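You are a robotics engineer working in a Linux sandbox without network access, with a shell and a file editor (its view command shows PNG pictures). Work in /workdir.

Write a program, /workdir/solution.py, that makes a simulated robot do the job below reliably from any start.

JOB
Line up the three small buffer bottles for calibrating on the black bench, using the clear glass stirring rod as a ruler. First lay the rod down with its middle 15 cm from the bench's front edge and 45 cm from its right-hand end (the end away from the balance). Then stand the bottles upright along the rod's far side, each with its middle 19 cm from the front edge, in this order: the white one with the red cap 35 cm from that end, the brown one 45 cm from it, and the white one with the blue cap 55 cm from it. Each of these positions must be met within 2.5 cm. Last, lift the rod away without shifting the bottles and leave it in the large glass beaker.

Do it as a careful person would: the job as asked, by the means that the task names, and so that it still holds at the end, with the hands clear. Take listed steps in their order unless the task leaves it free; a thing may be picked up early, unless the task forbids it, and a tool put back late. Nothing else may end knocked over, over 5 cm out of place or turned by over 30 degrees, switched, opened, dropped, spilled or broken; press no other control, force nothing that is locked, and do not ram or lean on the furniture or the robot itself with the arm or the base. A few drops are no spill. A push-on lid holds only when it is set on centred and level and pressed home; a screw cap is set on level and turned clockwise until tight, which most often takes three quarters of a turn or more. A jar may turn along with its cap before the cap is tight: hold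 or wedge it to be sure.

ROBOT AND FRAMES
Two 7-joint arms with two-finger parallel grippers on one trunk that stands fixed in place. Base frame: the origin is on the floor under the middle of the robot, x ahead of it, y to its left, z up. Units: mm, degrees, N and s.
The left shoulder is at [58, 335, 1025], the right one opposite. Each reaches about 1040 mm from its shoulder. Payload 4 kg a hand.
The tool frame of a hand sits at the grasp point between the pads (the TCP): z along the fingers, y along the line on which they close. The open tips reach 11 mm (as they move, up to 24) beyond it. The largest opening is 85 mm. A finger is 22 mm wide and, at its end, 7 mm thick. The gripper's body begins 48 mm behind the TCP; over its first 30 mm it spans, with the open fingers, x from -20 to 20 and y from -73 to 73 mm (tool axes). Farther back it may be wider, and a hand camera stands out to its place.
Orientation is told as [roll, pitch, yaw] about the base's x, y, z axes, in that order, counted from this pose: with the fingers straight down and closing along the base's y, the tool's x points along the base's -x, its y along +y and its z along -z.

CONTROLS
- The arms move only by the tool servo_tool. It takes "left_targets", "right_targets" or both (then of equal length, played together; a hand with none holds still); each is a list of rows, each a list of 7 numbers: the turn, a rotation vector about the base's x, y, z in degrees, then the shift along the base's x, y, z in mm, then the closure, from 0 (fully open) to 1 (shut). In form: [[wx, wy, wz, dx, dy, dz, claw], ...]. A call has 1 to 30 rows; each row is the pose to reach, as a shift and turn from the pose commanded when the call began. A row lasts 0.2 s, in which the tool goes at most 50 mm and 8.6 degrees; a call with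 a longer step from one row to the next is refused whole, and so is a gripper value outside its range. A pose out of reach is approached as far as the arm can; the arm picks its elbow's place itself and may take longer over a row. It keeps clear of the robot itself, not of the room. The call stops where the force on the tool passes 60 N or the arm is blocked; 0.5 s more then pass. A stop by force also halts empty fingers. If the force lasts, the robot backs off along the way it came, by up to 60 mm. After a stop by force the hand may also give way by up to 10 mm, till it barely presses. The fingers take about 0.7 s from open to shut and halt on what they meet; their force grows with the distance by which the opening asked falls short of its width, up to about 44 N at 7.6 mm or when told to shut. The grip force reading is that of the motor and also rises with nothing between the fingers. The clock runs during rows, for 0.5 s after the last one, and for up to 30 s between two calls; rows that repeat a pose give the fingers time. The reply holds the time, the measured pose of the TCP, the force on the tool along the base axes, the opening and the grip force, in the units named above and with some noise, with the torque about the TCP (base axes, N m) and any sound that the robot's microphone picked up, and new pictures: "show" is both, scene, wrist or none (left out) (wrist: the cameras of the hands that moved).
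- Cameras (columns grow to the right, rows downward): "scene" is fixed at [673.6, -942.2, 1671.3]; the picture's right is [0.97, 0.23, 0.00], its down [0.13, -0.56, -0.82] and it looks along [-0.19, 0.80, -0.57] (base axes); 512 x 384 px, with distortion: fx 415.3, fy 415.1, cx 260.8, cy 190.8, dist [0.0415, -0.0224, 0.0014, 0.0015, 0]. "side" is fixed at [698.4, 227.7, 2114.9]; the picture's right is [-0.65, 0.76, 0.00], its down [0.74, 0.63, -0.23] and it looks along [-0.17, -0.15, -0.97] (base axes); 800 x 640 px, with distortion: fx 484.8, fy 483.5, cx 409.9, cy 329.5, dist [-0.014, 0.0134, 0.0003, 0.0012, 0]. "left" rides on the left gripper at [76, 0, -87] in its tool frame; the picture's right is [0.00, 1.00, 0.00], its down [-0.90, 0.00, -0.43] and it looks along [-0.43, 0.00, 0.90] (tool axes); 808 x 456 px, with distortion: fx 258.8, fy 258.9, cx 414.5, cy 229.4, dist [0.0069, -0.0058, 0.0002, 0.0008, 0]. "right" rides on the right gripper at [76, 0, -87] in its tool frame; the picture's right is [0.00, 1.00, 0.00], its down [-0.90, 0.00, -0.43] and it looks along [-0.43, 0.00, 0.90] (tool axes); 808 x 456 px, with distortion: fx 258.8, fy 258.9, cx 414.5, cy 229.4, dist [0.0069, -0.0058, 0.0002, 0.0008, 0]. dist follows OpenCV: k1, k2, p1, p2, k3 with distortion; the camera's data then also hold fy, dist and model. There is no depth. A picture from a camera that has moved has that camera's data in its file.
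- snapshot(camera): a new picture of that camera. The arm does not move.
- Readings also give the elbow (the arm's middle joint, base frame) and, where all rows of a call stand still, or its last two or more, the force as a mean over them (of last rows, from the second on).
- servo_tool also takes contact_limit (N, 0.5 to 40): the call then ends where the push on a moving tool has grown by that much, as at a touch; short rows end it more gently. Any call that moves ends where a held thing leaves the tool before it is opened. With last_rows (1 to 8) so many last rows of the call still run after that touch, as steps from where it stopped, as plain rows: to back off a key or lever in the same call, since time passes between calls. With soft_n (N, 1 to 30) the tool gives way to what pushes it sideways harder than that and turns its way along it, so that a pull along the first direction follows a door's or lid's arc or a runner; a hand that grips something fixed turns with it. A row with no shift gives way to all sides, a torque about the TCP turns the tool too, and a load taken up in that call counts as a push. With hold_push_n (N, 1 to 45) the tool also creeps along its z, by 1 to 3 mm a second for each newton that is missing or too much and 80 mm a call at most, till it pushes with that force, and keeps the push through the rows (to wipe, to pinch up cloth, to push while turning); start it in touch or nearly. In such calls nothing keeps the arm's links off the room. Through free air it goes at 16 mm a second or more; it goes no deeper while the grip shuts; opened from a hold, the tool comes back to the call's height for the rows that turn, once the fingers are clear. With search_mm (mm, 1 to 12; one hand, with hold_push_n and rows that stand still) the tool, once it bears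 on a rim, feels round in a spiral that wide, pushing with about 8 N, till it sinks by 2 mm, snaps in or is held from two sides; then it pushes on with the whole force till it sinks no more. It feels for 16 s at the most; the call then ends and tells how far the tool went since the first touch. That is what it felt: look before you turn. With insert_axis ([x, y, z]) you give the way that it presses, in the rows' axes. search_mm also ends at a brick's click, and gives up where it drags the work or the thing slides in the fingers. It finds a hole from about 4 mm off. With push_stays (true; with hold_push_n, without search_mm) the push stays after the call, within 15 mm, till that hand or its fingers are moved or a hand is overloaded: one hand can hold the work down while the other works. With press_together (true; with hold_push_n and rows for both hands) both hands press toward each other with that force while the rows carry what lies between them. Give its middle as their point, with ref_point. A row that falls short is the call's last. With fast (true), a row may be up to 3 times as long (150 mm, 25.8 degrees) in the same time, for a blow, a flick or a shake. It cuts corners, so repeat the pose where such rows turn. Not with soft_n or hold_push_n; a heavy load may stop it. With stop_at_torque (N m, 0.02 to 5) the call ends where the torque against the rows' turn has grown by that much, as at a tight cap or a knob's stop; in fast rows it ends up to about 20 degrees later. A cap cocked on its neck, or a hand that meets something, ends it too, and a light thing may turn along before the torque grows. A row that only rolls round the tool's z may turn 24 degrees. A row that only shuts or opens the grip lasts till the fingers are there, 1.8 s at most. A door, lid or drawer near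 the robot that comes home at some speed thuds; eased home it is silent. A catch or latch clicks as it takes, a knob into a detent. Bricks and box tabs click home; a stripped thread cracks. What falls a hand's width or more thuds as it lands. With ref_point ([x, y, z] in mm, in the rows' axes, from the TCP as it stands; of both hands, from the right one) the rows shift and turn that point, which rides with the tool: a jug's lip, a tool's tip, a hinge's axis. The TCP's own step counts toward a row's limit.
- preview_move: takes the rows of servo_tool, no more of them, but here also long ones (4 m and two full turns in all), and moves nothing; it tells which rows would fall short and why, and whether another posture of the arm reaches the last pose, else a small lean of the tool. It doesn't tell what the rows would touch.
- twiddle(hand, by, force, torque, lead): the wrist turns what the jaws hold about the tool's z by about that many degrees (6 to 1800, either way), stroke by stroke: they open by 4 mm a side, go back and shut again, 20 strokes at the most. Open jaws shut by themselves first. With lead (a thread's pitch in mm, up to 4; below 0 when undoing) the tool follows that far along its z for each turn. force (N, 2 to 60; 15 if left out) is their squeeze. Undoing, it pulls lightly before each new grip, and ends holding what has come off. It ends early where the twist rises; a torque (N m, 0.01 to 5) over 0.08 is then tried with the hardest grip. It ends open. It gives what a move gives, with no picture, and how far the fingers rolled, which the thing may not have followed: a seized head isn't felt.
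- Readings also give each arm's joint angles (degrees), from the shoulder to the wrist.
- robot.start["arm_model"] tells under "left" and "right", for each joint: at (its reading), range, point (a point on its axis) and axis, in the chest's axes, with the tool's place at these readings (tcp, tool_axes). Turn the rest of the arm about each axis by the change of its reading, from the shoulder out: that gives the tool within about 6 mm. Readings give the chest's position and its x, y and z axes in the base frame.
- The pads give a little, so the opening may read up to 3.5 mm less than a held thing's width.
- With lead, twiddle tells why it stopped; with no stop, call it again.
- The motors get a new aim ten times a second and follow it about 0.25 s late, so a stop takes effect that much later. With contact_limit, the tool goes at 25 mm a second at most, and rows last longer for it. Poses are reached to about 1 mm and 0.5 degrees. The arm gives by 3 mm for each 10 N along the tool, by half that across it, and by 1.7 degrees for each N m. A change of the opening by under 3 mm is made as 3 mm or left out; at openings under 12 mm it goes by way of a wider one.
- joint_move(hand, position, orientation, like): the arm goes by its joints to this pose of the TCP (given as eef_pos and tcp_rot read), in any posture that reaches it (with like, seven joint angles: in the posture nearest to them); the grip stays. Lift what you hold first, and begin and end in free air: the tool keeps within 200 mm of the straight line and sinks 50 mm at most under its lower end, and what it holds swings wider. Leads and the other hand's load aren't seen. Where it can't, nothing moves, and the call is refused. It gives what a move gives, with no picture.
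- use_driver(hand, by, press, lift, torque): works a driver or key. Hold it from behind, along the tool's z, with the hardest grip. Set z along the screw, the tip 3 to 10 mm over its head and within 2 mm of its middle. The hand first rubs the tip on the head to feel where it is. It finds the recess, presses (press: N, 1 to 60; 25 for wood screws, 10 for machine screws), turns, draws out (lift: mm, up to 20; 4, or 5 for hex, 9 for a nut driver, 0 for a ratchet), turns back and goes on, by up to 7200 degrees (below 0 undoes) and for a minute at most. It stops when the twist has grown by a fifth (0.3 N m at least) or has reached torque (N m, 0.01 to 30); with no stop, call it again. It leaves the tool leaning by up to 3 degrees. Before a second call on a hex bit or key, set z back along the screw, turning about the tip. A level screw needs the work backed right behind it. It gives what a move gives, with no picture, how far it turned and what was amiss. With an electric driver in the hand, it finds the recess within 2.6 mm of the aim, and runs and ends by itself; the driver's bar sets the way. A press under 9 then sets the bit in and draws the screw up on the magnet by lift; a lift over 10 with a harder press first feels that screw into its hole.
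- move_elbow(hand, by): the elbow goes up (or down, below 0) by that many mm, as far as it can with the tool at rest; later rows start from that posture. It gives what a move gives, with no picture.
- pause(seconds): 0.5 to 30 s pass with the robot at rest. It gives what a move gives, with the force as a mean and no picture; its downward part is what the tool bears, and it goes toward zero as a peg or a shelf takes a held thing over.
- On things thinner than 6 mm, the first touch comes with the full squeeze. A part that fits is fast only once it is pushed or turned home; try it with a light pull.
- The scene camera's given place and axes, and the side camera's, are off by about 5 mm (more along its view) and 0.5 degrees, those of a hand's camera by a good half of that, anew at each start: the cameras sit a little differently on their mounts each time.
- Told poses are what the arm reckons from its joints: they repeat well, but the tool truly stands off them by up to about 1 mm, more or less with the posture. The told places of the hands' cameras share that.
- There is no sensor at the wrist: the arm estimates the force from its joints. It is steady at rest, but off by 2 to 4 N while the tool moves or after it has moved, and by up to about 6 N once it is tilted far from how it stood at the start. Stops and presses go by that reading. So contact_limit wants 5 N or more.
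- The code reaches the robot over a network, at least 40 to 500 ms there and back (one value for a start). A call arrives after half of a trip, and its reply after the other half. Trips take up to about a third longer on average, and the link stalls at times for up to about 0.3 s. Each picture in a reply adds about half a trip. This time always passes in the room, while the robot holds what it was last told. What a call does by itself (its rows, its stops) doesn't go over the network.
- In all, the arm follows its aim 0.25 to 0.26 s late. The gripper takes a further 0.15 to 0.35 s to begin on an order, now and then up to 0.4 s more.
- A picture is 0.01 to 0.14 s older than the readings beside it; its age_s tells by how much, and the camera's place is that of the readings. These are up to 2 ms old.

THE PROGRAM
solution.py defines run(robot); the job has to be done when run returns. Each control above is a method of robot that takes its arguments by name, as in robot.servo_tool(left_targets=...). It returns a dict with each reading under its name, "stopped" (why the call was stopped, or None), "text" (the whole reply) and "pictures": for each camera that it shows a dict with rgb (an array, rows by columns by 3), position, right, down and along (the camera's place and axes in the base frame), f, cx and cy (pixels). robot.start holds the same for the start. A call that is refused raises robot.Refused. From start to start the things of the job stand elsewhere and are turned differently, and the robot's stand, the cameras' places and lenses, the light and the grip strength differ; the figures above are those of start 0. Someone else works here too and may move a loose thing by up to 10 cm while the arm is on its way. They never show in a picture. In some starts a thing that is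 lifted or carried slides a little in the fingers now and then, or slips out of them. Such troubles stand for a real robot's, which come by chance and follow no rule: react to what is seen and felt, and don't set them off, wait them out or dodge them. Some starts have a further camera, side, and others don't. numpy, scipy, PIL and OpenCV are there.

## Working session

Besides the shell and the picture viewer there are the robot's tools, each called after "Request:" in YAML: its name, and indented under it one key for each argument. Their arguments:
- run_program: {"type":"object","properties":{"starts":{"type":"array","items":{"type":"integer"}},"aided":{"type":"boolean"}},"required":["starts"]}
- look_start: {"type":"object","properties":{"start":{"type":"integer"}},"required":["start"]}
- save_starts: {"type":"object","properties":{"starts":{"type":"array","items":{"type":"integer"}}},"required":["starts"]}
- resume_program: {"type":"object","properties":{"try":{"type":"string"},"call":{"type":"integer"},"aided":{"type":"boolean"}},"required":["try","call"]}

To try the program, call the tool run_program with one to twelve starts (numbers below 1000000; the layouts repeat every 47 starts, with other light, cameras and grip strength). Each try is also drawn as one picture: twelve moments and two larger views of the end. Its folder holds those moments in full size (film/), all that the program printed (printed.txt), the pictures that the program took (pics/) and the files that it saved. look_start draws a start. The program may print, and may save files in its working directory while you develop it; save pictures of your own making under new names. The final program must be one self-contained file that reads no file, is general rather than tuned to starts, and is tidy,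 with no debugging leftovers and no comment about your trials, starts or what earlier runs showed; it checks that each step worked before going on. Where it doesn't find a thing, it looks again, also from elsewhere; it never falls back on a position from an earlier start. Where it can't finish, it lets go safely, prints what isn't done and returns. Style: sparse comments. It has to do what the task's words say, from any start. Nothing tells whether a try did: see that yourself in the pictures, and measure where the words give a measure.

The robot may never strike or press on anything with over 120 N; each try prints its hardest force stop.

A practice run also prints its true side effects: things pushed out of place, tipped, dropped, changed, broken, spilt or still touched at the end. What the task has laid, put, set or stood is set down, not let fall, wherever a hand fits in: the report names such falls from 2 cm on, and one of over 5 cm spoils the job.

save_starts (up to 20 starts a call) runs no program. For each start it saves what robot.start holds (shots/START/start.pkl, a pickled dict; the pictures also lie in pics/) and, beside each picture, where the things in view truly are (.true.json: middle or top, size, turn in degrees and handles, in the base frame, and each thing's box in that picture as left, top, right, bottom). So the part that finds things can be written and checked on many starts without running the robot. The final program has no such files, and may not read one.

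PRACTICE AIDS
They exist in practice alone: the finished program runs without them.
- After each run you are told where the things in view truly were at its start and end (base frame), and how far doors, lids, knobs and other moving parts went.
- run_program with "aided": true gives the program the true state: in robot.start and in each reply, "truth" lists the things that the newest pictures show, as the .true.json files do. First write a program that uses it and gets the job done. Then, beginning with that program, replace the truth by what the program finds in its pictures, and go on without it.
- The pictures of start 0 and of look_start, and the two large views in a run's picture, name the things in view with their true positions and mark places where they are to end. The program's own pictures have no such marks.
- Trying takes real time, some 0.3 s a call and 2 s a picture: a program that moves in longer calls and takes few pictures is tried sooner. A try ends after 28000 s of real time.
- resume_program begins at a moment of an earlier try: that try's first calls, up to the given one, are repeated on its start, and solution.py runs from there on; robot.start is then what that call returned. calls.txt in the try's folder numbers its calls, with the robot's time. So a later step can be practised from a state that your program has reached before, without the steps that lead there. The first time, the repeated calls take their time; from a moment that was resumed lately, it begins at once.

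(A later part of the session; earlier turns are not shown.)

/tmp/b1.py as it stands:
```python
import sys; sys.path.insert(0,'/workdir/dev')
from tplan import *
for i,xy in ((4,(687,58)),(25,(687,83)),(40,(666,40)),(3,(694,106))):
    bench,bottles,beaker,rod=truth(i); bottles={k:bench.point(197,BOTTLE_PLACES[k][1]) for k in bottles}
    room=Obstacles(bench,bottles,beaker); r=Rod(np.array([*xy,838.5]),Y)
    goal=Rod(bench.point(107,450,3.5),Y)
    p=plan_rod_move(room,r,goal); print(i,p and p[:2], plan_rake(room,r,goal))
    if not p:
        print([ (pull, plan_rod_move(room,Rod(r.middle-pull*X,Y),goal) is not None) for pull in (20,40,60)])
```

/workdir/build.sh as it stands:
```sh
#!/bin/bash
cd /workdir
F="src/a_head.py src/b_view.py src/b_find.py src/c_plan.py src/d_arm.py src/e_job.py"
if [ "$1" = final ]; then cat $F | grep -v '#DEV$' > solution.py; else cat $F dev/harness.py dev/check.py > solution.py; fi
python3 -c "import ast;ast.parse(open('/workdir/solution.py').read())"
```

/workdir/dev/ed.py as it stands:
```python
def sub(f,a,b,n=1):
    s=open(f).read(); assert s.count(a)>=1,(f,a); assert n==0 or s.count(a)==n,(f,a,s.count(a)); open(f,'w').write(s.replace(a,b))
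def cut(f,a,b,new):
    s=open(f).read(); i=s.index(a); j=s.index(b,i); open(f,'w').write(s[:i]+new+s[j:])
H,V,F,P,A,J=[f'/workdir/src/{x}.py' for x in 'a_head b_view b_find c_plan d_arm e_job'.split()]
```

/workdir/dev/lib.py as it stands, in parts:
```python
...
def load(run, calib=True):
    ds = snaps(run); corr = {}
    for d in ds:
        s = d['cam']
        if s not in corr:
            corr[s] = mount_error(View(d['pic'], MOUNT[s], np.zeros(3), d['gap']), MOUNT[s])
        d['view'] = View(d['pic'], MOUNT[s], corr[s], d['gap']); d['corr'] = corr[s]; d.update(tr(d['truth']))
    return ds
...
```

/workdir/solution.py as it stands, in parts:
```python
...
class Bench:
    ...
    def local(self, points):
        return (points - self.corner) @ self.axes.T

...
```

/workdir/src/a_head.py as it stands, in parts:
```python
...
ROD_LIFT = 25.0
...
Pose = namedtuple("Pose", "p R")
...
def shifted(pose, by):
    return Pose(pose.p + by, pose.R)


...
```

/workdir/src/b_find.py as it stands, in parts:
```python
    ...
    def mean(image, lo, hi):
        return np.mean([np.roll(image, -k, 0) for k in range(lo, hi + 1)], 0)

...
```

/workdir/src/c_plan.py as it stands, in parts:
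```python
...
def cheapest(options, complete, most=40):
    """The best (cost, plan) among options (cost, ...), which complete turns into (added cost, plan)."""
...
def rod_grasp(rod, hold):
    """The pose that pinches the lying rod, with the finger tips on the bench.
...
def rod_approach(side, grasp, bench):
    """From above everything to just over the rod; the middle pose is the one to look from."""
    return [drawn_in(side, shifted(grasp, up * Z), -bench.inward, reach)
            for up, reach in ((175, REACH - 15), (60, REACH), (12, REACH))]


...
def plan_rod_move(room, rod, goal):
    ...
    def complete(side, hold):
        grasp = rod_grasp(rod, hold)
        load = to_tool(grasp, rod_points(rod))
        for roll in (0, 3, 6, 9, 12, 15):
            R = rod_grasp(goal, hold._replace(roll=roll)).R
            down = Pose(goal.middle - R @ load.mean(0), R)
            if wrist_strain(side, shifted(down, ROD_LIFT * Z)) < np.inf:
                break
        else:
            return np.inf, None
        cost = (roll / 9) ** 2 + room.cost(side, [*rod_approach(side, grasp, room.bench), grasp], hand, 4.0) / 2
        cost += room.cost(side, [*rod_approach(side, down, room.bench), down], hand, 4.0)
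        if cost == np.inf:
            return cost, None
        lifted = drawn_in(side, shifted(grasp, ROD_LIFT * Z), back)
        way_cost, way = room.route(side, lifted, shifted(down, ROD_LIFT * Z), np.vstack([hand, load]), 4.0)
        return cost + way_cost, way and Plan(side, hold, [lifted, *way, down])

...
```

```bash
cd /workdir; python3 - <<'E'
import sys; sys.path.insert(0,'/workdir/dev')
from ed import *
cut(P,'        for roll in (0, 3, 6, 9, 12, 15):','        if cost == np.inf:\n            return cost, None','''
        def lay(roll):
            R = rod_grasp(goal, hold._replace(roll=roll)).R
            pose = Pose(goal.middle - R @ load.mean(0), R)
            path = [shifted(pose, ROD_LIFT * Z), pose, *rod_approach(side, pose, room.bench)[::-1]]
            return room.cost(side, path, hand, 4.0), pose

        cost, down = cheapest([((roll / 9) ** 2, roll) for roll in range(0, 16, 3)], lay)
        cost += room.cost(side, [*rod_approach(side, grasp, room.bench), grasp], hand, 4.0) / 2
''')
E
python3 /tmp/b1.py; time python3 dev/tplan.py | cut -c1-200
```

```text
4 ('left', RodHold(end=-1, offset=10, lean=0, roll=6)) None
25 None None
[(20, False), (40, False), (60, True)]
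40 ('left', RodHold(end=-1, offset=40, lean=0, roll=6)) None
3 ('left', RodHold(end=-1, offset=-90, lean=12, roll=6)) None
0: r (1, 0, 0, 0) n3 0.2s | r 11,30 n3 | r 18,30 n3 | l -19,38 n3 | r (1, 50, 0, 3) clr 8 (30, 15) 1.2 1.0s
1: r (1, 20, 0, 3) n3 0.4s | r 9,30 n3 | r 18,38 n3 | l -6,30 n3 | l (1, 50, 0, 3) clr 8 (45, 15) 1.2 0.7s
2: r (1, -40, 0, 0) n3 0.3s | r 13,30 n3 | r 20,38 n3 | l -7,30 n3 | l (1, 50, 0, 3) clr 8 (45, 5) 4.3 0.8s
3: r (1, -50, 0, 0) n4 0.5s | r 12,30 n3 | r 20,38 n3 | l -1,22 n4 | l (1, 50, 0, 3) clr 8 (60, 25) 0.4 0.7s
4: r (1, 0, 0, 0) n3 0.2s | r 10,30 n3 | r 16,30 n3 | l -11,30 n3 | r (1, 50, 0, 3) clr 8 (90, 25) 0.0 0.8s
5: r (1, 0, 0, 0) n3 0.4s | r -1,30 n4 | r 8,30 n4 | l -20,30 n3 | r (1, 50, 0, 3) clr 8 (75, 15) 1.3 0.8s
6: r (1, 60, 0, 0) n3 0.4s | r -1,30 n3 | r 8,38 n4 | l -22,30 n3 | r (1, 50, 0, 3) clr 8 (90, 25) 0.0 0.7s
7: r (1, -50, 0, 3) n3 0.3s | r 9,30 n3 | r 15,30 n3 | l -12,30 n3 | l (1, 50, 0, 3) clr 8 (90, 25) 2.0 1.0s
8: r (1, -30, 0, 0) n3 0.4s | r 13,30 n3 | r 21,38 n3 | l -12,30 n3 | l (1, 50, 0, 3) clr 8 (75, 25) 0.2 0.6s
9: r (1, 0, 0, 0) n3 0.2s | r 11,30 n3 | r 16,30 n3 | l -7,30 n3 | r (1, 50, 0, 3) clr 8 (90, 25) 0.0 0.8s
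10: r (1, 0, 0, 0) n3 0.2s | r 10,30 n3 | r 15,38 n3 | r 26,38 n3 | l (1, 50, 0, 3) clr 8 (75, 25) 0.9 0.7s
11: r (1, 0, 0, 0) n3 0.2s | r 6,30 n3 | r 12,30 n3 | l -17,30 n3 | l (1, 50, 0, 3) clr 8 (60, 25) 0.5 0.6s
12: r (1, -50, 0, 0) n3 0.5s | r 9,38 n3 | r 17,38 n3 | l -14,30 n3 | l (1, 50, 0, 3) clr 8 (45, 25) 0.6 0.5s
13: r (1, -70, 0, 13) n3 0.2s | r 9,38 n3 | r 0,46 n3 | l -15,38 n3 | l (1, 50, 0, 3) clr 8 (60, 25) 0.5 0.5s
14: r (1, -30, 0, 0) n3 0.4s | r 11,30 n3 | r 20,38 n3 | l -12,30 n3 | l (1, 50, 0, 3) clr 8 (90, 25) 0.4 0.6s
15: r (1, 40, 0, 8) n4 0.5s | r 6,30 n3 | r 14,30 n3 | r 30,38 n3 | l (1, 50, 0, 3) clr 8 (60, 25) 0.5 0.6s
16: r (1, 0, 0, 0) n3 0.2s | r 8,30 n3 | r 14,30 n3 | l -9,38 n3 | r (1, 50, 0, 3) clr 8 (90, 15) 0.5 0.7s
17: r (1, -50, 0, 0) n3 0.5s | r 5,38 n3 | r 14,38 n3 | l -16,38 n3 | l (1, 50, 0, 3) clr 8 (45, 25) 0.6 0.5s
18: r (1, -60, 0, 8) n3 0.4s | r 8,38 n3 | r 2,46 n3 | l -4,38 n3 | l (1, 50, 0, 3) clr 8 (45, 15) 1.0 0.6s
19: r (1, 0, 0, 0) n3 0.2s | r 5,30 n3 | r 14,30 n3 | l -8,30 n3 | l (-1, 50, 0, 3) clr 8 (-30, 5) 5.2 0.6s
20: r (1, -30, 0, 0) n3 0.4s | r 14,30 n3 | r 20,38 n3 | l -14,30 n3 | l (1, 50, 0, 3) clr 8 (45, 25) 0.6 0.6s
21: r (1, -60, 0, 10) n4 0.4s | r 8,38 n3 | r 13,38 n3 | l -12,30 n3 | l (1, 50, 0, 3) clr 8 (60, 25) 0.5 0.5s
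22: r (1, 0, 0, 0) n3 0.2s | r 8,30 n4 | r -1,38 n4 | r 28,38 n3 | l (1, 50, 0, 3) clr 8 (60, 25) 0.5 0.5s
23: r (1, 0, 0, 0) n3 0.2s | r 5,30 n3 | r 16,30 n3 | r 28,38 n3 | r (1, 50, 0, 3) clr 8 (75, 15) 0.7 0.8s
24: r (1, -60, 0, 0) n3 0.4s | r 10,30 n4 | r 15,38 n4 | l -10,30 n3 | l (-1, 50, 0, 3) clr 8 (-75, 25) 0.4 0.7s
25: r (1, 0, 0, 0) n3 0.2s | r 6,30 n3 | r 17,30 n3 | l -9,30 n3 | r (1, 50, 0, 3) clr 8 (75, 25) 0.2 0.7s
26: r (1, 20, 0, 3) n3 0.7s | r 6,30 n4 | r 15,38 n4 | l -11,30 n3 | l (1, 50, 0, 3) clr 8 (75, 25) 1.5 0.9s
27: r (1, 0, 0, 0) n3 0.2s | r 8,30 n3 | r 17,38 n3 | l -15,30 n3 | l (-1, 50, 0, 3) clr 8 (-75, 25) 0.3 0.7s
28: r (1, -100, 12, 3) n4 0.6s | r 5,30 n3 | r 13,38 n3 | r 26,38 n3 | l (1, 50, 0, 3) clr 8 (60, 25) 0.5 0.6s
29: r (1, 0, 0, 0) n3 0.2s | r 9,30 n3 | r 16,30 n3 | r 27,38 n3 | l (-1, 50, 0, 3) clr 8 (-90, 25) 0.1 0.7s
30: r (1, -50, 0, 0) n3 0.5s | r 41,38 n4 | r 15,38 n3 | l -20,38 n3 | l (1, 50, 0, 3) clr 8 (45, 25) 0.6 0.7s
31: r (1, -40, 0, 3) n3 0.4s | r 3,30 n4 | r 8,30 n4 | r 24,38 n3 | r (1, 50, 0, 3) clr 8 (75, 25) 0.3 0.7s
32: r (1, 0, 0, 0) n3 0.2s | r 6,30 n3 | r 13,30 n3 | l -20,30 n3 | l (1, 50, 0, 3) clr 8 (60, 25) 0.8 0.7s
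33: r (1, 0, 0, 0) n3 0.2s | r 7,30 n3 | r 16,30 n3 | r 30,38 n3 | r (1, 50, 0, 3) clr 8 (90, 25) 0.0 0.9s
34: r (1, -50, 0, 6) n3 0.4s | r 6,30 n3 | r 13,30 n3 | r 29,38 n3 | r (1, 50, 0, 3) clr 8 (90, 25) 0.0 0.7s
35: r (-1, 60, 0, 3) n4 0.5s | r 11,30 n3 | r 16,30 n3 | l -9,30 n3 | l (1, 50, 0, 3) clr 8 (60, 25) 0.5 0.6s
36: r (1, -100, 0, 12) n3 0.3s | r 10,38 n3 | r 17,38 n3 | l -13,38 n3 | l (1, 50, 0, 3) clr 8 (30, 25) 1.0 0.7s
37: r (1, 0, 0, 0) n3 0.2s | r 5,30 n3 | r 15,38 n3 | r 25,38 n3 | l (1, 50, 0, 3) clr 8 (60, 15) 1.0 0.7s
38: r (1, -30, 0, 0) n3 0.4s | r 15,30 n3 | r 20,38 n3 | l -8,30 n3 | l (-1, 50, 0, 3) clr 8 (-30, 15) 1.6 0.8s
39: r (1, -60, 0, 0) n3 0.6s | r 12,38 n3 | r 3,46 n3 | l -4,30 n3 | l (1, 50, 0, 3) clr 8 (60, 25) 0.4 0.7s
40: r (1, 0, 0, 0) n3 0.2s | r 1,30 n3 | r 13,30 n3 | l -12,30 n3 | r (1, 50, 0, 3) clr 8 (90, 25) 0.0 0.8s
41: r (1, -50, 0, 3) n3 0.3s | r 10,38 n3 | r 15,38 n3 | l -17,38 n3 | l (1, 50, 0, 3) clr 8 (45, 25) 0.6 0.6s
42: r (1, 40, 0, 0) n3 0.3s | r 4,30 n3 | r 13,30 n3 | l -20,38 n3 | r (1, 50, 0, 3) clr 8 (90, 25) 0.0 0.7s
43: r (1, 0, 0, 0) n3 0.2s | r 10,30 n3 | r 16,30 n3 | l -8,30 n3 | l (1, 50, 0, 3) clr 8 (60, 25) 0.5 0.6s
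44: r (1, -80, 12, 8) n3 0.4s | r 11,38 n3 | r 5,46 n3 | l -13,38 n3 | l (-1, 50, 0, 6) clr 8 (-30, 5) 5.0 0.7s
45: r (1, 0, 0, 0) n3 0.2s | r 4,30 n3 | r 10,30 n3 | l -22,30 n3 | r (1, 50, 0, 3) clr 8 (90, 15) 0.5 0.8s
46: r (1, -20, 0, 0) n3 0.3s | r 10,30 n3 | r 16,30 n3 | l -15,30 n3 | l (1, 50, 0, 3) clr 8 (75, 25) 0.4 0.6s
real	1m31.579s
user	1m31.718s
sys	0m0.052s
```

```bash
cd /workdir; cat > dev/exp_force.py <<'E'

_prm, _prs, _first = plan_rod_move, plan_rod_stow, {}
def plan_rod_move(room, rod, goal):
    key = round(room.bench.local(goal.middle)[0])
    x0 = _first.setdefault(key, rod.middle[0])
    return None if rod.middle[0] > x0 - 20 else _prm(room, rod, goal)
def plan_rod_stow(room, rod):
    return None if abs(room.bench.local(rod.middle)[0] - 100) > 8 or abs(room.bench.local(rod.middle)[1] - 450) > 12 or len(_first) < 2 else _prs(room, rod)
E
./build.sh; cat dev/exp_force.py >> solution.py
```

```text
(no output)
```

Request:
run_program:
  starts: [83,81,91,60]
  aided: true

```text
start 83: the program ran to its end; ended at 452 s after 218 calls; force stops 0; side effects: none; picture: runs/018_start83/film.png
truly, at the start (base frame, mm): stirring rod middle [843.0, -174.0, 838.0], turned 90.0 degrees; balance bench top top [810.0, 100.0, 835.0], turned 0.0 degrees; acid buffer bottle middle [913.0, -185.0, 900.0], turned -55.0 degrees; neutral buffer bottle middle [905.0, -70.0, 900.0], turned 12.0 degrees; alkaline buffer bottle middle [895.0, 141.0, 900.0], turned 43.0 degrees; large beaker middle [876.0, 312.0, 908.0], turned -7.0 degrees
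truly, at the end (base frame, mm): stirring rod middle [895.0, 299.0, 943.0], turned 141.0 degrees; balance bench top top [810.0, 100.0, 835.0], turned 0.0 degrees; acid buffer bottle middle [777.0, -48.0, 900.0], turned -59.0 degrees; neutral buffer bottle middle [780.0, 52.0, 900.0], turned 9.0 degrees; alkaline buffer bottle middle [777.0, 154.0, 900.0], turned 11.0 degrees; large beaker middle [876.0, 312.0, 908.0], turned -7.0 degrees
truly, parts that move: bench balance tare key slides from 0 (shut) to 2 (open) mm: -0 at the start, -0 to -0 on the way, -0 at the end; spares drawer slides from 0 (shut) to 350 (open) mm: 0 at the start, 0 to 0 on the way, 0 at the end
Trying again: stopped in row 9 (right hand): the held thing left the tool; the commanded pose is now the measured one
Trying again: stopped in row 6 (right hand): the held thing left the tool; the commanded pose is now the measured one

start 81: the program ran to its end; ended at 599 s after 245 calls; force stops 0; side effects: none; picture: runs/018_start81/film.png
truly, at the start (base frame, mm): stirring rod middle [809.0, -290.0, 838.0], turned 90.0 degrees; balance bench top top [760.0, 0.0, 835.0], turned 0.0 degrees; acid buffer bottle middle [869.0, -245.0, 900.0], turned -76.0 degrees; neutral buffer bottle middle [860.0, -150.0, 900.0], turned 0.0 degrees; alkaline buffer bottle middle [840.0, 100.0, 900.0], turned 0.0 degrees; large beaker middle [631.0, 218.0, 908.0], turned 11.0 degrees
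truly, at the end (base frame, mm): stirring rod middle [647.0, -50.0, 838.0], turned 91.0 degrees; balance bench top top [760.0, 0.0, 835.0], turned 0.0 degrees; acid buffer bottle middle [724.0, -153.0, 900.0], turned -68.0 degrees; neutral buffer bottle middle [725.0, -54.0, 900.0], turned 10.0 degrees; alkaline buffer bottle middle [724.0, 45.0, 900.0], turned 16.0 degrees; large beaker middle [631.0, 218.0, 908.0], turned 11.0 degrees; bench balance tare key middle [703.0, 521.0, 939.0], slid to -0.0 (shut 0.0, open 2.0)
truly, parts that move: bench balance tare key slides from 0 (shut) to 2 (open) mm: -0 at the start, -0 to -0 on the way, -0 at the end
Trying again: no way was found of leaving the rod in the beaker
Trying again: no way was found of leaving the rod in the beaker
Trying again: no way was found of leaving the rod in the beaker
Trying again: no way was found of leaving the rod in the beaker
Trying again: no way was found of leaving the rod in the beaker
Trying again: no way was found of leaving the rod in the beaker
Trying again: no way was found of leaving the rod in the beaker
Trying again: no way was found of leaving the rod in the beaker
Not done: leaving the rod in the beaker

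start 91: the program ran to its end; ended at 380 s after 170 calls; force stops 0; side effects: none; picture: runs/018_start91/film.png
truly, at the start (base frame, mm): stirring rod middle [821.0, -161.0, 838.0], turned 90.0 degrees; balance bench top top [810.0, 100.0, 835.0], turned 0.0 degrees; acid buffer bottle middle [887.0, -177.0, 900.0], turned -81.0 degrees; neutral buffer bottle middle [913.0, -29.0, 900.0], turned -86.0 degrees; alkaline buffer bottle middle [907.0, 141.0, 900.0], turned -60.0 degrees; large beaker middle [938.0, 359.0, 908.0], turned -106.0 degrees
truly, at the end (base frame, mm): stirring rod middle [957.0, 348.0, 943.0], turned 150.0 degrees; balance bench top top [810.0, 100.0, 835.0], turned 0.0 degrees; acid buffer bottle middle [775.0, -50.0, 900.0], turned -85.0 degrees; neutral buffer bottle middle [776.0, 51.0, 900.0], turned -92.0 degrees; alkaline buffer bottle middle [774.0, 152.0, 900.0], turned -91.0 degrees; large beaker middle [938.0, 359.0, 908.0], turned -106.0 degrees
truly, parts that move: bench balance tare key slides from 0 (shut) to 2 (open) mm: -0 at the start, -0 to -0 on the way, -0 at the end; spares drawer slides from 0 (shut) to 350 (open) mm: 0 at the start, 0 to 0 on the way, 0 at the end
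Trying again: stopped in row 5 (right hand): the held thing left the tool; the commanded pose is now the measured one

start 60: the program ran to its end; ended at 620 s after 245 calls; force stops 0; side effects: none; picture: runs/018_start60/film.png
truly, at the start (base frame, mm): stirring rod middle [848.0, -197.0, 838.0], turned 90.0 degrees; balance bench top top [810.0, 50.0, 835.0], turned 0.0 degrees; acid buffer bottle middle [909.0, -204.0, 900.0], turned 17.0 degrees; neutral buffer bottle middle [930.0, -97.0, 900.0], turned -146.0 degrees; alkaline buffer bottle middle [893.0, 117.0, 900.0], turned 132.0 degrees; large beaker middle [790.0, 346.0, 908.0], turned 137.0 degrees
truly, at the end (base frame, mm): stirring rod middle [698.0, 5.0, 838.0], turned 91.0 degrees; balance bench top top [810.0, 50.0, 835.0], turned 0.0 degrees; acid buffer bottle middle [779.0, -94.0, 900.0], turned -4.0 degrees; neutral buffer bottle middle [780.0, 5.0, 900.0], turned -151.0 degrees; alkaline buffer bottle middle [778.0, 106.0, 900.0], turned 143.0 degrees; large beaker middle [790.0, 346.0, 908.0], turned 137.0 degrees; bench balance tare key middle [753.0, 571.0, 939.0], slid to -0.0 (shut 0.0, open 2.0)
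truly, parts that move: bench balance tare key slides from 0 (shut) to 2 (open) mm: -0 at the start, -0 to -0 on the way, -0 at the end; spares drawer slides from 0 (shut) to 350 (open) mm: 0 at the start, 0 to 0 on the way, 0 at the end
Trying again: no way was found of leaving the rod in the beaker
Trying again: no way was found of leaving the rod in the beaker
Trying again: no way was found of leaving the rod in the beaker
Trying again: no way was found of leaving the rod in the beaker
Trying again: no way was found of leaving the rod in the beaker
Trying again: no way was found of leaving the rod in the beaker
Trying again: no way was found of leaving the rod in the beaker
Trying again: no way was found of leaving the rod in the beaker
Not done: leaving the rod in the beaker
```

```bash
cd /workdir; for s in 83 81 91 60; do echo == $s; grep -B1 "rake_rod" runs/018_start$s/log.txt | grep -v snap | grep -v '^--' | cut -c1-175 | grep "~\|feel\|#" ; grep '# rod 2\|# rod 4' runs/018_start$s/log.txt | tail -1; grep '# bench' runs/018_start$s/log.txt | tail -1; done; python3 dev/slides.py '018*' | grep -v rake_rod | cut -c1-170
```

```text
== 83
      # rod 1 err [-0.6 -0.1] 90.0 | rod/0.11
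      ~ rod [843.0, -174.0, 838.0] -> [811.0, -174.0, 838.0] 90.0 75 [834.0, 843.0]
22 56.4 r ['feel', 'rake_rod'] [806.9, -173.5, 862.1] [0.2, 34.4, 179.9] F [-1.3, -0.2, 5.8] gap 60.5 q [26, 52, 21, 72, -16, 25, -5]  []
      # rod 1 err [-0.6 -1.1] 89.5 | rod/0.11
      ~ rod [728.0, 53.0, 838.0] -> [697.0, 53.0, 838.0] 90.0 120 [834.0, 843.0]
159 333.8 r ['feel', 'rake_rod'] [689.0, 53.3, 860.2] [0.0, 40.2, 179.4] F [-0.5, -1.2, 4.3] gap 60.0 q [64, 57, 44, 78, -20, 24, -31]  []
      # rod 2 err [ 2.4 -0.1] 90.0 | rod/0.16
      # bench [ 6.8  2.1 -0.8] | 
== 81
      # rod 1 err [-0.1 -6.4] 90.2 | rod/0.09
      ~ rod [809.0, -290.0, 838.0] -> [770.0, -288.0, 838.0] 85.0 72 [834.0, 843.0]
22 55.3 r ['feel', 'rake_rod'] [776.4, -304.7, 862.5] [-0.4, 20.1, -179.7] F [0.6, -1.5, 0.4] gap 0.0 q [2, 51, -1, 65, 1, 44, -2]  []
      # rod 1 err [ 0.9 -4.4] 90.5 | rod/0.11
      ~ rod [676.0, -50.0, 838.0] -> [646.0, -51.0, 838.0] 91.0 162 [834.0, 843.0]
117 241.3 l ['feel', 'rake_rod'] [640.5, -55.3, 861.1] [-0.1, 34.2, -179.6] F [1.4, 0.4, 5.7] gap 60.3 q [53, 48, 18, 80, 20, 29, -60]  []
      # rod 4 err [ 0.4 -4.8] 90.8 | rod/0.26
      # bench [ 7.  -4.9 -0.9] | 
== 91
      # rod 1 err [ 0.3 -3.5] 90.2 | rod/0.10
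      ~ rod [821.0, -161.0, 838.0] -> [783.0, -162.0, 838.0] 94.0 18 [834.0, 843.0]
22 59.1 r ['feel', 'rake_rod'] [789.0, -132.6, 862.4] [0.2, 20.1, -179.9] F [0.0, 1.2, 0.6] gap 30.0 q [25, 58, 21, 51, -15, 53, -10]  []
      # rod 1 err [ 0.8 -2. ] 90.5 | rod/0.11
      ~ rod [726.0, 50.0, 838.0] -> [690.0, 51.0, 838.0] 91.0 92 [835.0, 842.0]
136 303.7 r ['feel', 'rake_rod'] [692.0, 47.8, 859.9] [-0.1, 34.1, -179.4] F [0.0, 1.7, 2.8] gap 60.5 q [58, 56, 39, 73, -19, 32, -27]  []
      # rod 2 err [ 0.8 -3.5] 91.0 | rod/0.15
      # bench [ 5.4 -0.3 -0.6] | 
== 60
      # rod 1 err [3.  4.1] 90.0 | rod/0.11
      ~ rod [848.0, -197.0, 838.0] -> [818.0, -196.0, 838.0] 89.0 39 [834.0, 843.0]
22 56.5 r ['feel', 'rake_rod'] [816.7, -201.8, 863.1] [0.0, 33.9, -179.7] F [0.4, -1.0, 6.6] gap 60.3 q [7, 52, -10, 70, 30, 28, -34]  []
      # rod 1 err [2.  2.1] 90.5 | rod/0.10
      ~ rod [730.0, 5.0, 838.0] -> [699.0, 5.0, 838.0] 91.0 79 [834.0, 842.0]
116 248.5 r ['feel', 'rake_rod'] [695.2, 7.2, 863.1] [0.0, 40.7, -179.0] F [-0.2, -0.1, 6.7] gap 59.6 q [52, 50, 25, 84, 19, 17, -56]  []
      # rod 4 err [4.5 1.6] 90.8 | rod/0.27
      # bench [10.1  7.3 -0.6] | 
018_start83 call 41 rod moved [-18.  55. -20.] to [ 793. -119.  839.] tilt 50.0 gap 0.0 ['carry', 'lay_rod']
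018_start83 call 61 rod moved [ -8.  20. -22.] to [ 783. -100.  839.] tilt 14.0 gap 0.0 ['carry', 'lay_rod']
018_start91 call 40 rod moved [ 9. -1.  1.] to [ 793. -163.  839.] tilt 76.0 gap 0.0 ['carry', 'lay_rod']
```

```bash
cd /workdir; ./build.sh final; wc -l solution.py; python3 -m pyflakes solution.py 2>&1 | head; grep -n 'LOG\|DEV\|second(' solution.py; python3 - <<'E'
import ast,re
s=open('/workdir/solution.py').read(); t=ast.parse(s)
names=[n.name for n in ast.walk(t) if isinstance(n,(ast.FunctionDef,ast.ClassDef))]+[x.id for n in t.body if isinstance(n,ast.Assign) for tg in n.targets for x in ast.walk(tg) if isinstance(x,ast.Name)]
print([n for n in names if len(re.findall(r'\b'+n+r'\b',s))<2])
E
sed -n '/^# -* motion/,$p' solution.py
```

```text
1143 solution.py
python3.13: No module named pyflakes
['run']
# ---------------------------------------------------------------- motion

class Arm:
    def __init__(self, robot, side):
        self.robot, self.side, self.reading = robot, side, robot.start
        self.outward = np.sign(SHOULDERS[side][1])
        self.opening = self.gap
        self.trail = []  # where the hand has been since it took hold of something
        camera = camera_pose(robot.start["pictures"][side])
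        self.mount = Pose(to_tool(self.pose, camera.p), self.pose.R.T @ camera.R)
        self.mount_error = None

    @property
    def pose(self):
        angles = Rotation.from_euler("xyz", self.reading[self.side + "_tcp_rot"], degrees=True)
        return Pose(np.array(self.reading[self.side + "_eef_pos"]), angles.as_matrix() @ np.diag([-1, 1, -1]))

    @property
    def gap(self):
        return self.reading[self.side + "_finger_gap"]

    def play(self, poses, **options):
        """Runs through the poses, one to a row; tells why it was stopped, if it was."""
        claw = float(np.clip(1 - self.opening / FULL_GAP, 0, 1))
        for first in range(0, len(poses), 30):
            now = self.pose
            rows = [[*map(float, (*turn_between(now.R, q.R), *(q.p - now.p))), claw] for q in poses[first:first + 30]]
            try:
                self.reading = self.robot.servo_tool(**{self.side + "_targets": rows}, **options)
            except self.robot.Refused as refusal:
                raise Setback(f"a move was refused: {refusal}")
            if self.reading["stopped"]:
                return self.reading["stopped"]

    def go(self, *path, step=40.0, **options):
        for pose in path:
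            if self.trail:
                self.trail.append(self.pose)
            for _ in range(2):
                stopped = self.play(between(self.pose, pose, step, min(7.0, step / 4), ease=True), **options)
                if stopped:
                    raise Setback(stopped)
                if np.linalg.norm(self.pose.p - pose.p) < 5 and np.linalg.norm(turn_between(self.pose.R, pose.R)) < 4:
                    break
            else:
                raise Setback(f"the {self.side} hand fell short of its aim")

    def feel(self, pose, force=6.0, step=1.5):
        """Creeps towards the pose; tells whether something firm stopped the hand on the way."""
        for _ in range(5):
            start = self.pose
            if not self.play(between(start, pose, step, 2.0), contact_limit=force):
                return False
            if np.linalg.norm(self.pose.p - start.p) < 1.5:
                break
        return True

    def grip(self, opening):
        self.opening = opening
        self.play([self.pose])

    def let_go(self, opening):
        self.grip(opening)
        self.trail = []

    def set_down(self, pose, opening):
        self.go(shifted(pose, 14 * Z), step=6.0)
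        self.feel(shifted(pose, -4 * Z))
        self.let_go(opening)

    def carry(self, path, opening):
        self.go(path[0], step=8.0)
        self.go(*path[1:-1], step=12.0)
        self.set_down(path[-1], opening)

    def withdraw(self, bench_height):
        """Puts back what the hand still holds, or else lowers it, and brings the hand up clear of the bench."""
        trail, self.trail = self.trail, []
        if trail and self.gap > 3:
            try:
                self.go(*trail[:1:-1], step=20.0)
                self.set_down(trail[0], self.gap + 15)
            except Setback:
                with suppress(Setback):
                    self.feel(Pose(flat(self.pose.p) + trail[0].p[2] * Z, self.pose.R), step=5.0)
        up = 0 if bench_height is None else bench_height + 200 - self.pose.p[2]
        if up > 0:
            with suppress(Setback):
                if self.opening < 1:
                    self.grip(self.gap + 15)
                self.go(*(drawn_in(self.side, shifted(self.pose, h * Z), -X) for h in (up / 3, up)), step=15.0)

    def look(self):
        picture = self.robot.snapshot(camera=self.side)["pictures"][self.side]
        if self.mount_error is None and self.gap < 1:
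            self.mount_error = mount_error(View(picture, self.mount, np.zeros(3), self.gap), self.mount)
        return View(picture, self.mount, np.zeros(3) if self.mount_error is None else self.mount_error, self.gap)

    def hover(self, x, y, z):
        """Takes the shut hand to a place on its own side, with the camera over the bench."""
        self.unwind()
        self.opening = 0.0
        self.go(Pose(np.array([x, y * self.outward, z], float), aim(0, 36)))

    def unwind(self):
        """Turns the camera to the far side, the way that brings the last joint off its end."""
        model = self.robot.start["arm_model"][self.side]
        way = -np.sign(self.reading[self.side + "_joint angles"][6] * model["axis"][6][2])
        if self.pose.R[0, 0] < -0.5:
            self.go(Pose(np.array([470.0, 430.0 * self.outward, 1190.0]), turn(Z, 90 * way) @ self.pose.R))

    def park(self):
        self.hover(390, 540, 1200)


# ---------------------------------------------------------------- the job

class Job:
    def __init__(self, robot):
        self.arms = {side: Arm(robot, side) for side in SHOULDERS}
        self.busy = self.arms["right"]
        self.bench = self.felt_height = self.rod = self.beaker = None
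        self.bottles, self.stood = {}, {}
        self.mishaps = []  # the busy hand's attitude at each setback since a step last worked
        self.lined_up = self.rod_at_beaker = self.stowed = False

    def obstacles(self, without=None):
        bottles = {name: foot for name, foot in self.bottles.items() if name != without}
        return Obstacles(self.bench, bottles, self.beaker, self.rod_at_beaker, self.mishaps[1:])

    def arms_in_turn(self):
        """The arm that reaches farther across comes first, so that it gets out of the other's way."""
        return sorted(self.arms.values(), key=lambda arm: arm.pose.p[1] * arm.outward)

    def employ(self, side):
        self.busy = self.arms[side]
        for arm in self.arms.values():
            if arm is not self.busy:
                arm.park()
        return self.busy

    def survey(self):
        """Finds everything anew, looking from more and more places until all of it has been seen."""
        views = []
        for count, lookout in enumerate(LOOKOUTS, 1):
            for arm in self.arms_in_turn():
                arm.hover(*lookout)
            views += [arm.look() for arm in self.arms.values()]
            if self.bench is None:
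                height = self.felt_height or find_bench_height(views[-2:])
                self.bench = height and find_bench(views, height)
            if self.bench is not None and self.locate(views) and count >= len(self.mishaps):
                return
        if self.bench is None:
            raise Setback("the bench was not found")

    def locate(self, views):
        self.bottles = {}
        for name in BOTTLE_PLACES:
            foot = find_bottle(views, self.bench, name)
            if foot is not None:
                stood = self.stood.get(name, foot)
                self.bottles[name] = stood if apart(stood, foot) < 12 else foot
        beaker = find_beaker(views, self.bench)
        if beaker is not None:
            self.beaker = beaker
        room = self.obstacles()
        self.stowed = self.rod_at_beaker and rod_stands_in(views, self.beaker, room.solids(with_beaker=False))
        self.rod = None if self.stowed else find_lying_rod(views, self.bench, room.solids())
        self.rod_at_beaker = self.rod_at_beaker and self.rod is None
        return len(self.bottles) == 3 and beaker is not None and (self.stowed or self.rod is not None)

    def feel_bench(self):
        """Takes the bench's height by a light touch at a free spot; its edges are then to be found anew."""
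        arm, room = self.employ("right"), self.obstacles()
        spots = [Pose(self.bench.point(depth, length, finger_tip(0)), aim(0, 0))
                 for depth, length in product((50, 90), (150, 250, 350, 450))]

        def space(pose):
            to_rod = np.hypot(*(rod_points(self.rod) - pose.p).T[:2]).min() if self.rod else np.inf
            return min(room.clearance(to_base(pose, hand_points(0.0))), to_rod, 60.0)

        spot = max(spots, key=space)
        arm.go(shifted(spot, 180 * Z), shifted(spot, 25 * Z))
        touched = arm.feel(shifted(spot, -25 * Z))
        height = arm.pose.p[2] - finger_tip(0)
        arm.go(shifted(spot, 180 * Z))
        self.bench, self.rod, self.bottles = None, None, {}
        if not touched:
            raise Setback("the bench top was not where it was seen")
        self.felt_height = height
        return True

    def rod_goal(self, nearer=FINGER_ROOM):
        return Rod(self.bench.point(ROD_PLACE[0] - nearer, ROD_PLACE[1], ROD_RADIUS), self.bench.along)

    def rod_lies_at(self, goal):
        return apart(self.rod.middle, goal.middle) < 12 and abs(self.rod.axis @ self.bench.inward) < 0.05

    def bottles_to_stand(self):
        return [name for name, place in BOTTLE_PLACES.items()
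                if name not in self.bottles or apart(self.bottles[name], self.bench.point(*place)) > 8]

    def ruler_wanted(self):
        return not self.lined_up and (self.rod is None or not self.rod_lies_at(self.rod_goal()))

    def watch_rod(self, arm, slack):
        """The rod's line as the hand sees it now, provided that the rod has stayed where it was."""
        seen = find_lying_rod([arm.look()], self.bench, self.obstacles().solids(), self.rod)
        if seen is not None:
            along = (self.rod.middle - seen.middle) @ seen.axis
            seen = Rod(seen.middle + along * seen.axis, seen.axis)
            if abs(along) < 20 and apart(seen.middle, self.rod.middle) < slack:
                return seen
        raise Setback("the rod is not where it was")

    def watch_bottle(self, arm, name, slack):
        seen = find_bottle([arm.look()], self.bench, name, near=self.bottles[name])
        if seen is None or apart(seen, self.bottles[name]) > slack:
            raise Setback(f"the {name} bottle is not where it was")
        return seen

    def take_rod(self, plan):
        arm = self.employ(plan.side)
        arm.opening = ROD_GAP
        arm.go(*rod_approach(arm.side, rod_grasp(self.rod, plan.hold), self.bench)[:2])
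        self.rod = self.watch_rod(arm, 10)
        grasp = rod_grasp(self.rod, plan.hold)
        _, look, near = rod_approach(arm.side, grasp, self.bench)
        arm.go(look, step=15.0)
        arm.go(near, step=5.0, contact_limit=10)
        self.watch_rod(arm, 4.5)
        rise = 6.5 * abs(grasp.R[2, 1])  # the lower finger lifts by this as it closes
        arm.feel(shifted(grasp, -3 * Z))
        if arm.pose.p[2] > grasp.p[2] + rise + 3:
            raise Setback("a finger came down on the rod")
        arm.play([Pose(flat(grasp.p) + (arm.pose.p[2] - rise - 0.8) * Z, grasp.R)])
        self.watch_rod(arm, 6)
        arm.grip(0.0)
        if not 3 < arm.gap < 10:
            raise Setback("the fingers missed the rod")
        arm.trail = [arm.pose]
        return arm, grasp

    def rake_rod(self, goal):
        """Rolls a rod that can't be pinched where it lies a little nearer with the finger tips."""
        rake = plan_rake(self.obstacles(), self.rod, goal)
        if rake is None:
            return False
        arm = self.employ(rake.side)
        arm.opening = rake.gap
        arm.go(*rake_path(self.rod, rake)[:2], step=25.0)
        high, _, behind, end = rake_path(self.watch_rod(arm, 10), rake)
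        arm.go(behind, step=5.0, contact_limit=10)
        arm.feel(end, force=10.0, step=4.0)
        arm.go(shifted(arm.pose, 6 * self.bench.inward + 25 * Z), high, step=15.0)
        return True

    def lay_rod(self, goal):
        if self.rod is None or self.rod_lies_at(goal):
            return False
        plan = plan_rod_move(self.obstacles(), self.rod, goal)
        if plan is None:
            return self.rake_rod(goal)
        arm, _ = self.take_rod(plan)
        arm.carry(plan.carry, ROD_GAP)
        high, *low = rod_approach(arm.side, plan.carry[-1], self.bench)
        arm.go(*low[::-1], step=12.0)
        arm.go(high)
        return True

    def stand_bottle(self, name):
        if name not in self.bottles:
            return False
        goal = self.bench.point(*BOTTLE_PLACES[name])
        plan = plan_bottle_move(self.obstacles(without=name), self.bottles[name], goal)
        if plan is None:
            return False
        arm = self.employ(plan.side)
        arm.opening = CAP_GAP
        arm.go(cap_approach(cap_grasp(self.bottles[name], *plan.hold))[0])
        self.bottles[name] = self.watch_bottle(arm, name, 18)
        _, near, grasp = cap_approach(cap_grasp(self.bottles[name], *plan.hold))
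        arm.go(near, step=15.0)
        self.watch_bottle(arm, name, 12)
        arm.go(grasp, step=5.0, contact_limit=10)
        self.watch_bottle(arm, name, 12)
        arm.grip(0.0)
        if abs(arm.gap + 1 - 2 * CAP_RADIUS[name]) > 4:
            raise Setback(f"the fingers missed the {name} bottle's cap")
        arm.trail = [arm.pose]
        arm.carry([shifted(grasp, BOTTLE_LIFT * Z), *plan.carry[1:]], CAP_GAP)
        self.stood[name] = goal
        arm.go(*cap_approach(plan.carry[-1])[1::-1], step=15.0)
        return True

    def stow_rod(self):
        if self.rod is None or self.beaker is None:
            return False
        plan = plan_rod_stow(self.obstacles(), self.rod)
        if plan is None:
            return self.lay_rod(self.rod_goal(nearer=50))
        arm, grasp = self.take_rod(plan)
        held = Rod(to_tool(grasp, self.rod.middle), plan.hold.end * self.rod.axis @ grasp.R)
        arm.go(plan.carry[0], step=6.0)
        arm.go(*plan.carry[1:], step=20.0)
        above, inside = self.aim_at_beaker(arm, held)
        self.rod_at_beaker = True
        arm.go(above, step=20.0)
        arm.trail.append(arm.pose)
        arm.feel(inside, force=8.0, step=5.0)
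        if arm.pose.p[2] > inside.p[2] + 30:
            raise Setback("the rod did not go down into the beaker")
        arm.let_go(30.0)
        arm.go(shifted(arm.pose, 15 * Z - 60 * inside.R[:, 2]), step=12.0)
        arm.go(shifted(arm.pose, 70 * Z - 30 * flat(inside.R[:, 2])))
        return True

    def aim_at_beaker(self, arm, held):
        """Takes the held rod to where the hand sees the beaker; gives the poses above and in it."""
        for _ in range(3):
            way = plan_insertion(self.obstacles(), arm.side, arm.pose, held)[1]
            if way is None:
                break
            arm.go(beaker_poses(self.beaker, held, *way)[0], step=25.0)
            expected, seen = self.beaker, find_beaker([arm.look()], self.bench, near=self.beaker)
            if seen is None:
                break
            self.beaker = seen
            if apart(seen, expected) < 10:
                return beaker_poses(seen, held, *way)[1:]
        raise Setback("there is no clear way into the beaker")

    def undone(self):
        """What is still to do, in order."""
        bottles = [f"standing the {name} bottle in its place" for name in self.bottles_to_stand()]
        self.lined_up = self.lined_up or not bottles
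        return (["laying the rod down as a ruler"] * self.ruler_wanted() + bottles
                + ["leaving the rod in the beaker"] * (not self.stowed))

    def advance(self):
        """Takes the next step; tells whether there was a way to. A bottle that is hemmed in waits for the others."""
        if self.felt_height is None:
            return self.feel_bench()
        if self.ruler_wanted():
            return self.lay_rod(self.rod_goal())
        if self.bottles_to_stand():
            return any(map(self.stand_bottle, self.bottles_to_stand()))
        return self.stow_rod()

    def work(self):
        """Looks, takes a step and looks again, until all is seen to be done or nothing helps."""
        for rounds_left in range(24, -1, -1):
            try:
                self.survey()
                undone = self.undone()
                if not undone or not rounds_left or len(self.mishaps) > 7:
                    break
                if not self.advance():
                    raise Setback(f"no way was found of {undone[0]}")
                self.mishaps = []
            except Setback as setback:
                print("Trying again:", setback)
                self.mishaps.append(self.busy.pose.R)
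                self.busy.withdraw(self.felt_height)
        for arm in self.arms_in_turn():
            with suppress(Setback):
                arm.park()
        for words in self.undone():
            print("Not done:", words)


def run(robot):
    Job(robot).work()
```

```bash
cd /workdir && ./build.sh final && wc -l solution.py && md5sum solution.py && python -c "import ast;ast.parse(open('solution.py').read())" && grep -n "open(\|LOG\|DEV\|truth" solution.py | head
```

```text
1143 solution.py
38399bb1725a41b34f9426d2f88c678d  solution.py
```

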